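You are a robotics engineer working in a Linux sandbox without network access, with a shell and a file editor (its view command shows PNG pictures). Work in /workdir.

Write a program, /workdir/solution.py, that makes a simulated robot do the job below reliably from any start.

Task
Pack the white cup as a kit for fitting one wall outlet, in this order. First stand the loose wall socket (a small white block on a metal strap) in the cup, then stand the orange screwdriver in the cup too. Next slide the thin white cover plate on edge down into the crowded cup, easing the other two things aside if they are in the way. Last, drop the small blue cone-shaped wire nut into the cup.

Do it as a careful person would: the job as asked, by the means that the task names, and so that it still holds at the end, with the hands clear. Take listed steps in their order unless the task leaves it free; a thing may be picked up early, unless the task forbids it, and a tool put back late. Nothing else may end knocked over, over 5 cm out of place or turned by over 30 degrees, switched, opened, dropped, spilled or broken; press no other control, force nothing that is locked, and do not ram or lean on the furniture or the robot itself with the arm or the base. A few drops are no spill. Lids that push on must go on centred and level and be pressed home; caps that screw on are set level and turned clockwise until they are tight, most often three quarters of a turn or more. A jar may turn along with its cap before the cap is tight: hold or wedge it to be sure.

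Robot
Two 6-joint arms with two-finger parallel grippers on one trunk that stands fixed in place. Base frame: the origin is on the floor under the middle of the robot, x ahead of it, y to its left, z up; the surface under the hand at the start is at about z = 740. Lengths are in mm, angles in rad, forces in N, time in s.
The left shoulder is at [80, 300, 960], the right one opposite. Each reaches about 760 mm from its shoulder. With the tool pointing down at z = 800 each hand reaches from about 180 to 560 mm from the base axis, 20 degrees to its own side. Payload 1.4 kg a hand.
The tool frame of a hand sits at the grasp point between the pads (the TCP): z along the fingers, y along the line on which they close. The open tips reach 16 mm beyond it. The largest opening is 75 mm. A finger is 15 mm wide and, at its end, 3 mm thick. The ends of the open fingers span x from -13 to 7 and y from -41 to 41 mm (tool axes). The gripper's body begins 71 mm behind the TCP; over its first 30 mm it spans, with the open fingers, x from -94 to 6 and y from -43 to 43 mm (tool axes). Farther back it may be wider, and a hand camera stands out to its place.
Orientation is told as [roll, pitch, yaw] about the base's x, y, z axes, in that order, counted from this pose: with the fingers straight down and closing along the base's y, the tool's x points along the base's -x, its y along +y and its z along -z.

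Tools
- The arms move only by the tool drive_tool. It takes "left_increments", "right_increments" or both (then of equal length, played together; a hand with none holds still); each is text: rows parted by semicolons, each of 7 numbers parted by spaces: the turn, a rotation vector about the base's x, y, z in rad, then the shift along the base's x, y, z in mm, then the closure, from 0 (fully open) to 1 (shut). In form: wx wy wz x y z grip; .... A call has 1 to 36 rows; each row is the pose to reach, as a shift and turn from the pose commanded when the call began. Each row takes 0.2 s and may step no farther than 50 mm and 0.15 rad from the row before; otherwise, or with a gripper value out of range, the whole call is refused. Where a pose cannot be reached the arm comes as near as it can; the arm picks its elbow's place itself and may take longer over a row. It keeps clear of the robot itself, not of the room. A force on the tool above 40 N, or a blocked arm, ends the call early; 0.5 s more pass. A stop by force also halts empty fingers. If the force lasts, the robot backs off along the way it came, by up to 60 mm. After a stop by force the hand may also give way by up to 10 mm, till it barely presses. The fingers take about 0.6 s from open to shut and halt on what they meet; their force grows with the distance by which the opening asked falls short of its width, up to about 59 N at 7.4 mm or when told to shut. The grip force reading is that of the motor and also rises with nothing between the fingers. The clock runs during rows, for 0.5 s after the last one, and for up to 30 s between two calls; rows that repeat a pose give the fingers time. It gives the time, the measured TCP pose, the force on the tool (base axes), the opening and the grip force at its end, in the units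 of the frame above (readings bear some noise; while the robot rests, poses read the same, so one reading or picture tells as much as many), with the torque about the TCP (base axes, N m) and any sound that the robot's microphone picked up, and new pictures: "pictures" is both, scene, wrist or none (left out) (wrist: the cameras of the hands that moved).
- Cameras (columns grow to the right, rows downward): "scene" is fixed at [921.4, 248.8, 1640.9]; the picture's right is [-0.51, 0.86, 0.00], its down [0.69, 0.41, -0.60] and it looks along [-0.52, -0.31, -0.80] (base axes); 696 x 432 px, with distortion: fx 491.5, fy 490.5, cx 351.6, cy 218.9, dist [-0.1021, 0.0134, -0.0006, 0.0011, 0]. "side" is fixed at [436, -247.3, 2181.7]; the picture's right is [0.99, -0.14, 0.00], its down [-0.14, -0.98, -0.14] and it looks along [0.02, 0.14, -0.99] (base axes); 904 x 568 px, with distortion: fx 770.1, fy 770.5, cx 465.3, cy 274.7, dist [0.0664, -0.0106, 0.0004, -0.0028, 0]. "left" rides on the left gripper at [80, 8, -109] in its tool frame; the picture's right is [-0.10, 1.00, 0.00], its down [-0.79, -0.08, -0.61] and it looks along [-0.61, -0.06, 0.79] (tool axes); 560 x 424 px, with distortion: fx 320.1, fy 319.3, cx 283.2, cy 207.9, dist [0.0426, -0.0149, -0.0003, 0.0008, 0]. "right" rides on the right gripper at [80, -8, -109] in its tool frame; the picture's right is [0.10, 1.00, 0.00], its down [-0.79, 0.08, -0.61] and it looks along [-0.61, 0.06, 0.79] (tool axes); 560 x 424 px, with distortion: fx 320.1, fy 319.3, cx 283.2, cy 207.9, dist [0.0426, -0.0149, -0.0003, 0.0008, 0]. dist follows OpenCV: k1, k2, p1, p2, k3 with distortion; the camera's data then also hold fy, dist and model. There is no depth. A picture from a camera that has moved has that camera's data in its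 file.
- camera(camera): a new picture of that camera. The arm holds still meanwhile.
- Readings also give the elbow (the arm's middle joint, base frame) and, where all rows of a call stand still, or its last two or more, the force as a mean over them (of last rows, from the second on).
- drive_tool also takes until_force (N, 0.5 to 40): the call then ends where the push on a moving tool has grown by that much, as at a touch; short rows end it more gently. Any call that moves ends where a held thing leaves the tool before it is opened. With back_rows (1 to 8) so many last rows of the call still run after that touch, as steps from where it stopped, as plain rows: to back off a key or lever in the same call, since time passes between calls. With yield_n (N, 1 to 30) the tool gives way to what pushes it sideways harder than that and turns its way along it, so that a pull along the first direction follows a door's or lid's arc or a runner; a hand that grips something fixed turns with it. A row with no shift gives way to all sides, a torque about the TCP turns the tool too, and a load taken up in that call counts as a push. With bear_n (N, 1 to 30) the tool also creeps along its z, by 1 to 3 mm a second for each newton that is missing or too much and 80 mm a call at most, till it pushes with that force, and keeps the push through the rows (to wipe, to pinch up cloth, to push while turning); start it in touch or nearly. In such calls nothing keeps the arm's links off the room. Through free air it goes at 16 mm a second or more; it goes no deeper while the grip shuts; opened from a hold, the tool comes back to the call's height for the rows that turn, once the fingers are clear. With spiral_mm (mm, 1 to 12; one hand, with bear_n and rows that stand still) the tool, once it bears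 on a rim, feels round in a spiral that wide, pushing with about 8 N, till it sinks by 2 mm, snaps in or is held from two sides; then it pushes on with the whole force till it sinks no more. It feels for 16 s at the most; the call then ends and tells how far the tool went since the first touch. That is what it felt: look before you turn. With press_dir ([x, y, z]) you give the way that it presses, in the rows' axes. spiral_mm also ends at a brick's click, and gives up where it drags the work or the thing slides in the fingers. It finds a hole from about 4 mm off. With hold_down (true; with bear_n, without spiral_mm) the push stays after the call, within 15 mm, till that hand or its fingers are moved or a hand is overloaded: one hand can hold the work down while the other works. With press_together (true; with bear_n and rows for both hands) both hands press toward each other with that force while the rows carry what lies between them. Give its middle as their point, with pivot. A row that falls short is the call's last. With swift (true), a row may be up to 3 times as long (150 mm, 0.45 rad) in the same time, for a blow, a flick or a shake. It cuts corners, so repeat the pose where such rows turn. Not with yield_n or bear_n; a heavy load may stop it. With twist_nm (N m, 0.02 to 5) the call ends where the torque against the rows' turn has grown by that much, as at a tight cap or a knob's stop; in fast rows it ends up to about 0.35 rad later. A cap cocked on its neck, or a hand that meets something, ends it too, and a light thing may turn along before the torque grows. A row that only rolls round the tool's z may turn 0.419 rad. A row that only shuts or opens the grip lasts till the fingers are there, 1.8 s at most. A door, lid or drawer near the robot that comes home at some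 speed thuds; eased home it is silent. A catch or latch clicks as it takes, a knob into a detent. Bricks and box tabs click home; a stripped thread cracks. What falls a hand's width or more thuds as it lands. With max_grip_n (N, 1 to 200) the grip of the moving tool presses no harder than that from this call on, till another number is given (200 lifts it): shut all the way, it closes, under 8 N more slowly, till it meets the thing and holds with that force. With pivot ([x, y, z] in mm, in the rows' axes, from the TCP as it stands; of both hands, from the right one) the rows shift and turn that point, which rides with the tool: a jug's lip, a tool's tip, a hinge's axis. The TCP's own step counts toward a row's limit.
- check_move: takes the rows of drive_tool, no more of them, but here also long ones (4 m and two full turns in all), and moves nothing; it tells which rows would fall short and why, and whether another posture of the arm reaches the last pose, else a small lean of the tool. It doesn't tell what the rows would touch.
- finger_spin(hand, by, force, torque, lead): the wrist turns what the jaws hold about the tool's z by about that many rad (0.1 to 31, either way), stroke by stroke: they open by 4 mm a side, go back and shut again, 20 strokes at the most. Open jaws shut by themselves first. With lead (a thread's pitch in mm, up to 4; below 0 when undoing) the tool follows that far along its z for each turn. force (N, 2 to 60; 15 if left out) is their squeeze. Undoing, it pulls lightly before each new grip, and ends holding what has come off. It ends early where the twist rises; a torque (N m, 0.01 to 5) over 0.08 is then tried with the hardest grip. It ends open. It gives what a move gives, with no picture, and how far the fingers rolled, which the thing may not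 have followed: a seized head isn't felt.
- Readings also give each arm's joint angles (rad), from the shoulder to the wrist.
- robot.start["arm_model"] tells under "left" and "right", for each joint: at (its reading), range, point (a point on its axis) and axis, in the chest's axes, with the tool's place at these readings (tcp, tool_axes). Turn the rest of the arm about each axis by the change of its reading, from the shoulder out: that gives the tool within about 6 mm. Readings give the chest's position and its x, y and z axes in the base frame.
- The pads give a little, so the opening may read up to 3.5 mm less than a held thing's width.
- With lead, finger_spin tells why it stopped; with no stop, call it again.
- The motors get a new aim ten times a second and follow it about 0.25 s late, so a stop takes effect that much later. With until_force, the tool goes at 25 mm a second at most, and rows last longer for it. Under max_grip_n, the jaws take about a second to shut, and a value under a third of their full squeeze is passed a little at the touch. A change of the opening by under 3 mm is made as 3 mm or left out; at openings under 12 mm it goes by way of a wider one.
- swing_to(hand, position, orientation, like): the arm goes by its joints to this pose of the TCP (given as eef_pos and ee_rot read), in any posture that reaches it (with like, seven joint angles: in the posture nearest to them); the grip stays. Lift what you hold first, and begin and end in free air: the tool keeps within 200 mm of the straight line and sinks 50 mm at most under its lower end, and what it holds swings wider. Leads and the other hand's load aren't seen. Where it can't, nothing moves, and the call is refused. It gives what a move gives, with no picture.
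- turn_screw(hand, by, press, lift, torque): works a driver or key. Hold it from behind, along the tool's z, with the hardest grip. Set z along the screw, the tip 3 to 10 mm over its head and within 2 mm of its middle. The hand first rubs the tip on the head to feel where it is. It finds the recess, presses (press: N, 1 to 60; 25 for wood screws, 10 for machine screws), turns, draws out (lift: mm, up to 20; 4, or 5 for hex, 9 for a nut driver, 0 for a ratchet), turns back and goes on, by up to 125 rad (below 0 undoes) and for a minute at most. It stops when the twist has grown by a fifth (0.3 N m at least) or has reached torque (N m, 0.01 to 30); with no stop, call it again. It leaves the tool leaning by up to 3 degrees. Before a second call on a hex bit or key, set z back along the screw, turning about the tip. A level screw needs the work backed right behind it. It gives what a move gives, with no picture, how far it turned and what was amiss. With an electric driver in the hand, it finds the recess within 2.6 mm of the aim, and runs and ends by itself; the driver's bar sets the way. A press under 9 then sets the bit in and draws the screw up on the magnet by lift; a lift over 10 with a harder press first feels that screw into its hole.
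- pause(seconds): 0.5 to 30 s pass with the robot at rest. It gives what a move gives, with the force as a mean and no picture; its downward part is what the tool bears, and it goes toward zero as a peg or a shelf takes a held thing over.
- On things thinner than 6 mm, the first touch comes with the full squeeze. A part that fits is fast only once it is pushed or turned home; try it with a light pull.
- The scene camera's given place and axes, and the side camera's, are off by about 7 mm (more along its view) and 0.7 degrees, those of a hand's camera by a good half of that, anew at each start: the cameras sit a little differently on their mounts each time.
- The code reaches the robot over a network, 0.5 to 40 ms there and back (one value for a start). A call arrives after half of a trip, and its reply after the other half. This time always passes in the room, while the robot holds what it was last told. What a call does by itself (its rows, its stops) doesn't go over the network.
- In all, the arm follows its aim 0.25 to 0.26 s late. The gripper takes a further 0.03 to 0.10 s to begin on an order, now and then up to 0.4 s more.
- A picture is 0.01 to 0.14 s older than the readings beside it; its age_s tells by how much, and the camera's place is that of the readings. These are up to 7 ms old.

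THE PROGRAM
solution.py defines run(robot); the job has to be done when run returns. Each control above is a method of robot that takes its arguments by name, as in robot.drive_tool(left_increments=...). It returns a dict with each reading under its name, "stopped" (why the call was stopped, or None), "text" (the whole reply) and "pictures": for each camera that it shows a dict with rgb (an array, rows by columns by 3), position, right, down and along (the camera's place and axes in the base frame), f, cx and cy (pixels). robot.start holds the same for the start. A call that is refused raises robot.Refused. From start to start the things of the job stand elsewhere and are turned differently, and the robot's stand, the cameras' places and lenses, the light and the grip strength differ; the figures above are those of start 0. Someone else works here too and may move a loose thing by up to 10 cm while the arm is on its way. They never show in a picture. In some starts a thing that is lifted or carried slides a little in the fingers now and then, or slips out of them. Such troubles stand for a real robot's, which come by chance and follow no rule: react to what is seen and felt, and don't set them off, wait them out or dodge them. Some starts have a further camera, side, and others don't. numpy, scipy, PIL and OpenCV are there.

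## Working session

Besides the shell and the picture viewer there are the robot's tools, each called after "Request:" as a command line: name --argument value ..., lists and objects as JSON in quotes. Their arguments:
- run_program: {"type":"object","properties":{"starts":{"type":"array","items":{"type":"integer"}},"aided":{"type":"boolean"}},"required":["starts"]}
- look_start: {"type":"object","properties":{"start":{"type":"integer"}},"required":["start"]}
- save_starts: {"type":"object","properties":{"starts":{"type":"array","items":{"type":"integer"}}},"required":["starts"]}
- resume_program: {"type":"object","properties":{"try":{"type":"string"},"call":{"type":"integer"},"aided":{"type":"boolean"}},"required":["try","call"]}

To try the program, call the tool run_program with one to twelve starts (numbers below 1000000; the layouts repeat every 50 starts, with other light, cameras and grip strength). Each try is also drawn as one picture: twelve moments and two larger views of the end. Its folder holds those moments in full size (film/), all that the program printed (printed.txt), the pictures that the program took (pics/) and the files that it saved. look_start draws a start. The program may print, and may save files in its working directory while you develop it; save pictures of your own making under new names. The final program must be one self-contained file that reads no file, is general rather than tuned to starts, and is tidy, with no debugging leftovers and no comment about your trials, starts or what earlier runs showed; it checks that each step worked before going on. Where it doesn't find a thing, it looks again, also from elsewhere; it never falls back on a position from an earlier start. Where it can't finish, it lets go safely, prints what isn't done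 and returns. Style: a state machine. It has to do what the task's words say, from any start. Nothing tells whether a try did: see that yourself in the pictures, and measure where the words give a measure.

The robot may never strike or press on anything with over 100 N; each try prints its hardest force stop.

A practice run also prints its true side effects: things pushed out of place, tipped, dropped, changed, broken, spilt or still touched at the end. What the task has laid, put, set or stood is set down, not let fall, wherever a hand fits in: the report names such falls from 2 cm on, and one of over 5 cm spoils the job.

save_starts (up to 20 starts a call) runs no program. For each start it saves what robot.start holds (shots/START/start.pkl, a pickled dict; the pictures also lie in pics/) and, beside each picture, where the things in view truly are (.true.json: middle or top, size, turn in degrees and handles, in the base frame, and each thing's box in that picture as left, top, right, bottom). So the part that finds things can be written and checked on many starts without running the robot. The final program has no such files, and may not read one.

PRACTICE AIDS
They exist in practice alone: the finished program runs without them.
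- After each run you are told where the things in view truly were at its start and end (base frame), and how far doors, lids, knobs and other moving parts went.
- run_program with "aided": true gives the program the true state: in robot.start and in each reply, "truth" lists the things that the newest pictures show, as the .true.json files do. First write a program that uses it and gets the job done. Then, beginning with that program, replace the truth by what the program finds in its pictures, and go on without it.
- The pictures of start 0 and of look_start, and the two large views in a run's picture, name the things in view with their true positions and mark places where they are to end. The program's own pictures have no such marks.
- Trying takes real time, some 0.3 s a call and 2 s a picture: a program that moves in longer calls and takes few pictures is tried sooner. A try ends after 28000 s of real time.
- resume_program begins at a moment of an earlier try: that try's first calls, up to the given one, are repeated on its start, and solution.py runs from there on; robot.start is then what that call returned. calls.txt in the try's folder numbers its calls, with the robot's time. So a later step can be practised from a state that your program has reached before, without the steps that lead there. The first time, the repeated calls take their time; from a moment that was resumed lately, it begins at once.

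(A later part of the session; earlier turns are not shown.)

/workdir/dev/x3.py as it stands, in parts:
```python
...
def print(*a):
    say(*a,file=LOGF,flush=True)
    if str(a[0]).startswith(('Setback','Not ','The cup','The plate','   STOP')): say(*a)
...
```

Request:
resume_program --try "092_start12413" --call 185 --aided true

```text
start 12413: the program ran to its end; ended at 335 s after 15 calls; force stops 0; side effects: none; picture: runs/093_start12413/film.png
truly, at the start (base frame, mm): unfitted wall receptacle middle [391.0, 567.0, 752.0], turned 35.0 degrees; wash cup top [476.0, 349.0, 744.0], turned 10.0 degrees; cross screwdriver middle [321.0, -116.0, 755.0], turned 82.0 degrees; outlet cover plate middle [331.0, 221.0, 743.0], turned -38.0 degrees; wire nut middle [441.0, 256.0, 752.0], turned -122.0 degrees; pendulum lock middle [489.0, -340.0, 787.0], turned to -0.0 degrees (shut 0.0, open 44.0); laser level switch middle [524.0, -339.0, 841.0], turned to -0.0 degrees (shut 0.0, open 44.0); laser level middle [530.0, -350.0, 787.0], turned -75.0 degrees; stud finder middle [370.0, -530.0, 756.0], turned 70.0 degrees; electrical box middle [530.0, -530.0, 775.0], turned -40.0 degrees; stud finder switch middle [355.0, -570.0, 778.0], turned to -0.0 degrees (shut 0.0, open 44.0); flagging tape middle [410.0, 67.0, 755.0], turned -90.0 degrees; brush cup middle [476.0, 349.0, 795.0], turned 10.0 degrees; nine-volt battery middle [600.0, 600.0, 748.0], turned -77.0 degrees; water jug middle [805.0, -159.0, 869.0], turned -60.0 degrees; water jug cap middle [800.0, -150.0, 993.0], turned -60.0 degrees
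truly, at the end (base frame, mm): unfitted wall receptacle middle [510.0, 353.0, 796.0], turned -81.0 degrees; cross screwdriver middle [497.0, 366.0, 833.0], turned -84.0 degrees; outlet cover plate middle [482.0, 349.0, 801.0], turned -82.0 degrees; brush cup middle [488.0, 349.0, 795.0], turned 14.0 degrees; wire nut middle [604.0, 424.0, 755.0], turned -97.0 degrees; laser level switch middle [524.0, -339.0, 841.0], turned to -0.0 degrees (shut 0.0, open 44.0); wire nut middle [632.0, 392.0, 755.0], turned -87.0 degrees; pendulum lock middle [489.0, -340.0, 787.0], turned to -0.0 degrees (shut 0.0, open 44.0); wire nut middle [660.0, 361.0, 755.0], turned -171.0 degrees; stud finder middle [370.0, -530.0, 756.0], turned 70.0 degrees; stud finder switch middle [355.0, -570.0, 778.0], turned to -0.0 degrees (shut 0.0, open 44.0); wire nut middle [632.0, 488.0, 755.0], turned -175.0 degrees; parts tray middle [660.0, 440.0, 754.0], turned -90.0 degrees; wire nut middle [660.0, 456.0, 755.0], turned -173.0 degrees; wire nut middle [688.0, 392.0, 755.0], turned 7.0 degrees; laser level middle [530.0, -350.0, 787.0], turned -75.0 degrees
truly, parts that move: pendulum lock turns from 0 (shut) to 44 (open) degrees: -0 at the start, -0 to -0 on the way, -0 at the end; laser level switch turns from 0 (shut) to 44 (open) degrees: -0 at the start, -0 to -0 on the way, -0 at the end; stud finder switch turns from 0 (shut) to 44 (open) degrees: -0 at the start, -0 to -0 on the way, -0 at the end; battery cover turns from 0 (shut) to 110 (open) degrees: -0 at the start, -0 to -0 on the way, -0 at the end; voltage pen switch turns from 0 (shut) to 44 (open) degrees: -0 at the start, -0 to -0 on the way, -0 at the end
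0 left [('wash cup', [488.0, 349.0, 744.0]), ('wire nut', [470.0, 341.0, 756.0]), ('brush cup', [488.0, 349.0, 795.0])]
0 right [('wash cup', [488.0, 349.0, 744.0]), ('wire nut', [470.0, 341.0, 756.0]), ('brush cup', [488.0, 349.0, 795.0])]
0 scene [('wash cup', [488.0, 349.0, 744.0]), ('wire nut', [470.0, 341.0, 756.0]), ('brush cup', [488.0, 349.0, 795.0])]
0 side [('brush cup', [488.0, 349.0, 795.0])]
1 left [('brush cup', [488.0, 349.0, 795.0])]
1 right [('brush cup', [488.0, 349.0, 795.0])]
1 scene [('brush cup', [488.0, 349.0, 795.0])]
1 side [('brush cup', [488.0, 349.0, 795.0])]
2 left [('brush cup', [488.0, 349.0, 795.0])]
2 right [('brush cup', [488.0, 349.0, 795.0])]
2 scene [('brush cup', [488.0, 349.0, 795.0])]
2 side [('brush cup', [488.0, 349.0, 795.0])]
```

Request:
resume_program --try "092_start12621" --call 156 --aided true

```text
start 12621: the program ran to its end; ended at 280 s after 15 calls; force stops 0; side effects: none; picture: runs/094_start12621/film.png
truly, at the start (base frame, mm): unfitted wall receptacle middle [400.0, 292.0, 752.0], turned 1.0 degrees; wash cup top [578.0, -8.0, 744.0], turned -100.0 degrees; cross screwdriver middle [356.0, -317.0, 755.0], turned -23.0 degrees; outlet cover plate middle [382.0, 40.0, 743.0], turned -46.0 degrees; wire nut middle [284.0, 181.0, 752.0], turned -169.0 degrees; laser level switch middle [524.0, -389.0, 841.0], turned to -0.0 degrees (shut 0.0, open 44.0); pendulum lock middle [489.0, -390.0, 787.0], turned to -0.0 degrees (shut 0.0, open 44.0); laser level middle [530.0, -400.0, 787.0], turned -75.0 degrees; flagging tape middle [453.0, -140.0, 755.0], turned -90.0 degrees; wire nut middle [604.0, 374.0, 755.0], turned -97.0 degrees; wire nut middle [632.0, 342.0, 755.0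], turned -87.0 degrees; wire nut middle [660.0, 311.0, 755.0], turned -171.0 degrees; wire nut middle [604.0, 469.0, 755.0], turned -180.0 degrees; wire nut middle [632.0, 438.0, 755.0], turned -175.0 degrees; stud finder middle [370.0, -580.0, 756.0], turned 70.0 degrees; parts tray middle [660.0, 390.0, 754.0], turned -90.0 degrees
truly, at the end (base frame, mm): unfitted wall receptacle middle [608.0, -24.0, 796.0], turned 64.0 degrees; wash cup top [588.0, -14.0, 744.0], turned -97.0 degrees; cross screwdriver middle [604.0, -5.0, 833.0], turned -120.0 degrees; outlet cover plate middle [577.0, -8.0, 801.0], turned -122.0 degrees; brush cup middle [588.0, -14.0, 795.0], turned -97.0 degrees; voltage pen switch middle [709.0, -27.0, 767.0], turned to -0.0 degrees (shut 0.0, open 44.0); water jug cap middle [800.0, -200.0, 993.0], turned -60.0 degrees; voltage pen middle [763.0, -18.0, 751.0], turned 10.0 degrees; laser level switch middle [524.0, -389.0, 841.0], turned to -0.0 degrees (shut 0.0, open 44.0); flagging tape middle [453.0, -140.0, 755.0], turned -90.0 degrees; pendulum lock middle [489.0, -390.0, 787.0], turned to -0.0 degrees (shut 0.0, open 44.0); water jug middle [805.0, -209.0, 869.0], turned -60.0 degrees; laser level middle [530.0, -400.0, 787.0], turned -75.0 degrees; stud finder middle [370.0, -580.0, 756.0], turned 70.0 degrees; print button middle [850.0, 95.0, 792.0], slid to -0.0 (shut 0.0, open 3.0); stud finder switch middle [355.0, -620.0, 778.0], turned to -0.0 degrees (shut 0.0, open 44.0)
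truly, parts that move: laser level switch turns from 0 (shut) to 44 (open) degrees: -0 at the start, -0 to -0 on the way, -0 at the end; pendulum lock turns from 0 (shut) to 44 (open) degrees: -0 at the start, -0 to -0 on the way, -0 at the end; stud finder switch turns from 0 (shut) to 44 (open) degrees: -0 at the start, -0 to -0 on the way, -0 at the end; voltage pen switch turns from 0 (shut) to 44 (open) degrees: -0 at the start, -0 to -0 on the way, -0 at the end; print button slides from 0 (shut) to 3 (open) mm: -0 at the start, -0 to -0 on the way, -0 at the end; label dial turns from 0 (shut) to 120 (open) degrees: 0 at the start, 0 to 0 on the way, 0 at the end
0 left [('wash cup', [588.0, -14.0, 744.0]), ('wire nut', [582.0, -43.0, 768.0]), ('brush cup', [588.0, -14.0, 795.0])]
0 right [('wash cup', [588.0, -14.0, 744.0]), ('wire nut', [582.0, -43.0, 768.0]), ('brush cup', [588.0, -14.0, 795.0])]
0 scene [('wash cup', [588.0, -14.0, 744.0]), ('wire nut', [582.0, -43.0, 768.0]), ('brush cup', [588.0, -14.0, 795.0])]
0 side [('wash cup', [588.0, -14.0, 744.0]), ('brush cup', [588.0, -14.0, 795.0])]
1 left [('wash cup', [588.0, -14.0, 744.0]), ('brush cup', [588.0, -14.0, 795.0])]
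1 right [('wash cup', [588.0, -14.0, 744.0]), ('brush cup', [588.0, -14.0, 795.0])]
1 scene [('wash cup', [588.0, -14.0, 744.0]), ('brush cup', [588.0, -14.0, 795.0])]
1 side [('wash cup', [588.0, -14.0, 744.0]), ('brush cup', [588.0, -14.0, 795.0])]
2 left [('wash cup', [588.0, -14.0, 744.0]), ('brush cup', [588.0, -14.0, 795.0])]
2 right [('wash cup', [588.0, -14.0, 744.0]), ('brush cup', [588.0, -14.0, 795.0])]
2 scene [('wash cup', [588.0, -14.0, 744.0]), ('brush cup', [588.0, -14.0, 795.0])]
2 side [('wash cup', [588.0, -14.0, 744.0]), ('brush cup', [588.0, -14.0, 795.0])]
```

Request:
resume_program --try "092_start12724" --call 182 --aided true

```text
start 12724: the program ran to its end; ended at 326 s after 15 calls; force stops 0; side effects: none; picture: runs/095_start12724/film.png
truly, at the start (base frame, mm): unfitted wall receptacle middle [562.0, 230.0, 752.0], turned 44.0 degrees; wash cup top [647.0, 60.0, 744.0], turned 11.0 degrees; cross screwdriver middle [411.0, -227.0, 755.0], turned 89.0 degrees; outlet cover plate middle [458.0, 35.0, 743.0], turned -81.0 degrees; wire nut middle [391.0, 300.0, 752.0], turned -80.0 degrees; pendulum lock middle [539.0, -340.0, 787.0], turned to -0.0 degrees (shut 0.0, open 44.0); laser level switch middle [574.0, -339.0, 841.0], turned to -0.0 degrees (shut 0.0, open 44.0); laser level middle [580.0, -350.0, 787.0], turned -75.0 degrees; stud finder middle [420.0, -530.0, 756.0], turned 70.0 degrees; flagging tape middle [513.0, -90.0, 755.0], turned -90.0 degrees; stud finder switch middle [405.0, -570.0, 778.0], turned to -0.0 degrees (shut 0.0, open 44.0); electrical box middle [580.0, -530.0, 775.0], turned -40.0 degrees; brush cup middle [647.0, 60.0, 795.0], turned 11.0 degrees; wire nut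 middle [654.0, 519.0, 755.0], turned -180.0 degrees; wire nut middle [682.0, 488.0, 755.0], turned -175.0 degrees; parts tray middle [710.0, 440.0, 754.0], turned -90.0 degrees
truly, at the end (base frame, mm): unfitted wall receptacle middle [674.0, 53.0, 796.0], turned 67.0 degrees; cross screwdriver middle [669.0, 71.0, 833.0], turned -115.0 degrees; outlet cover plate middle [643.0, 65.0, 801.0], turned -118.0 degrees; brush cup middle [654.0, 60.0, 795.0], turned 10.0 degrees; voltage pen switch middle [759.0, 23.0, 767.0], turned to -0.0 degrees (shut 0.0, open 44.0); voltage pen middle [813.0, 32.0, 751.0], turned 10.0 degrees; flagging tape middle [513.0, -90.0, 755.0], turned -90.0 degrees; water jug cap middle [850.0, -150.0, 993.0], turned -60.0 degrees; laser level switch middle [574.0, -339.0, 841.0], turned to -0.0 degrees (shut 0.0, open 44.0); print button middle [900.0, 145.0, 792.0], slid to -0.0 (shut 0.0, open 3.0); stud finder middle [420.0, -530.0, 756.0], turned 70.0 degrees; pendulum lock middle [539.0, -340.0, 787.0], turned to -0.0 degrees (shut 0.0, open 44.0); stud finder switch middle [405.0, -570.0, 778.0], turned to -0.0 degrees (shut 0.0, open 44.0); water jug middle [855.0, -159.0, 869.0], turned -60.0 degrees; label dial middle [900.0, 218.0, 800.0], turned to 0.0 degrees (shut 0.0, open 120.0); laser level middle [580.0, -350.0, 787.0], turned -75.0 degrees
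truly, parts that move: pendulum lock turns from 0 (shut) to 44 (open) degrees: -0 at the start, -0 to -0 on the way, -0 at the end; laser level switch turns from 0 (shut) to 44 (open) degrees: -0 at the start, -0 to -0 on the way, -0 at the end; stud finder switch turns from 0 (shut) to 44 (open) degrees: -0 at the start, -0 to -0 on the way, -0 at the end; voltage pen switch turns from 0 (shut) to 44 (open) degrees: -0 at the start, -0 to -0 on the way, -0 at the end; print button slides from 0 (shut) to 3 (open) mm: -0 at the start, -0 to -0 on the way, -0 at the end; label dial turns from 0 (shut) to 120 (open) degrees: 0 at the start, 0 to 0 on the way, 0 at the end; label printer switch turns from 0 (shut) to 44 (open) degrees: 0 at the start, 0 to 0 on the way, 0 at the end
0 left [('wash cup', [654.0, 60.0, 744.0]), ('wire nut', [627.0, 65.0, 756.0]), ('brush cup', [654.0, 60.0, 795.0])]
0 right [('wire nut', [627.0, 65.0, 756.0]), ('brush cup', [654.0, 60.0, 795.0])]
0 scene [('wire nut', [627.0, 65.0, 756.0]), ('brush cup', [654.0, 60.0, 795.0])]
0 side [('brush cup', [654.0, 60.0, 795.0])]
1 left [('brush cup', [654.0, 60.0, 795.0])]
1 right [('brush cup', [654.0, 60.0, 795.0])]
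1 scene [('brush cup', [654.0, 60.0, 795.0])]
1 side [('brush cup', [654.0, 60.0, 795.0])]
2 left [('brush cup', [654.0, 60.0, 795.0])]
2 right [('brush cup', [654.0, 60.0, 795.0])]
2 scene [('brush cup', [654.0, 60.0, 795.0])]
2 side [('brush cup', [654.0, 60.0, 795.0])]
```

```bash
cd /workdir && cp dev/final_083.py solution.py && echo restored
```

```text
restored
```

```bash
cd /workdir && cmp solution.py dev/final_083.py && python3 -c "import solution; print('imports, run:', callable(solution.run))" && rm -rf __pycache__ && grep -n "^import\|^from" solution.py && echo '--- leftovers:' && grep -n -i -E "truth|trace|pickle|\bopen\(['\"f]|\.save\(|imwrite|debug|\btrial|\bstart [0-9]|earlier run|TODO:" solution.py; echo '--- prints:'; grep -n "print(" solution.py | grep -v footprint; head -22 solution.py
```

```text
imports, run: True
10:import contextlib
11:import copy
12:import itertools
13:import math
15:import cv2
16:import numpy as np
--- leftovers:
2161:                if self.todo:
2171:        if self.todo:
--- prints:
1547:                print('Setback:', trouble)
2168:                print('Setback:', trouble)
2170:            print(f'The plate is in the cup, but {self.proud:.0f} mm short of its floor.')
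2172:            print('Not seen to be packed: ' + ', '.join(self.todo))
2174:            print('The cup is packed.')
"""Pack a cup with a wall socket, a screwdriver, a cover plate and a wire nut.

Things are found by fitting their outlines to the camera pictures. Each fit also refines a model of
the arms' own errors, so that the hands go where the things truly are. The left hand packs the cup
while the right hand's camera checks its load from the side. A thing that the left hand can't take
as it lies is first handed over, or shifted on the table. The socket stands against the cup's far
wall, the screwdriver leans across in front of it, the plate goes down before both, and the nut
drops in last. The job is a state machine (class Job). Lengths are in mm, angles in rad.
"""
import contextlib
import copy
import itertools
import math

import cv2
import numpy as np

TABLE = 740.0
RIM = TABLE + 110.0
FLOOR = TABLE + 4.0
UP = np.array([0.0, 0.0, 1.0])
DEG = math.pi / 180
```

View /workdir/runs/092_start12104/film.png

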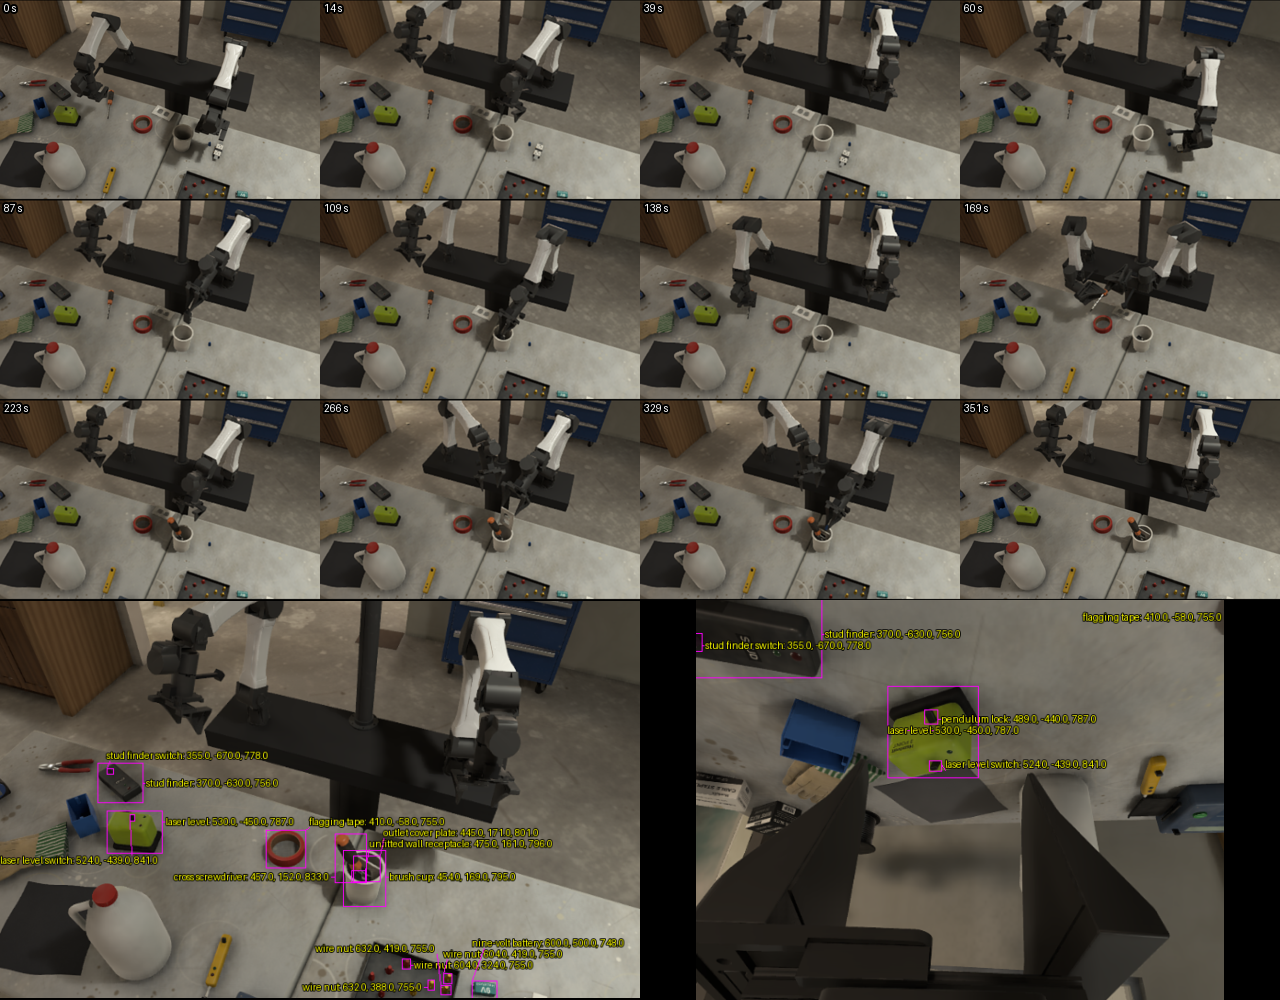

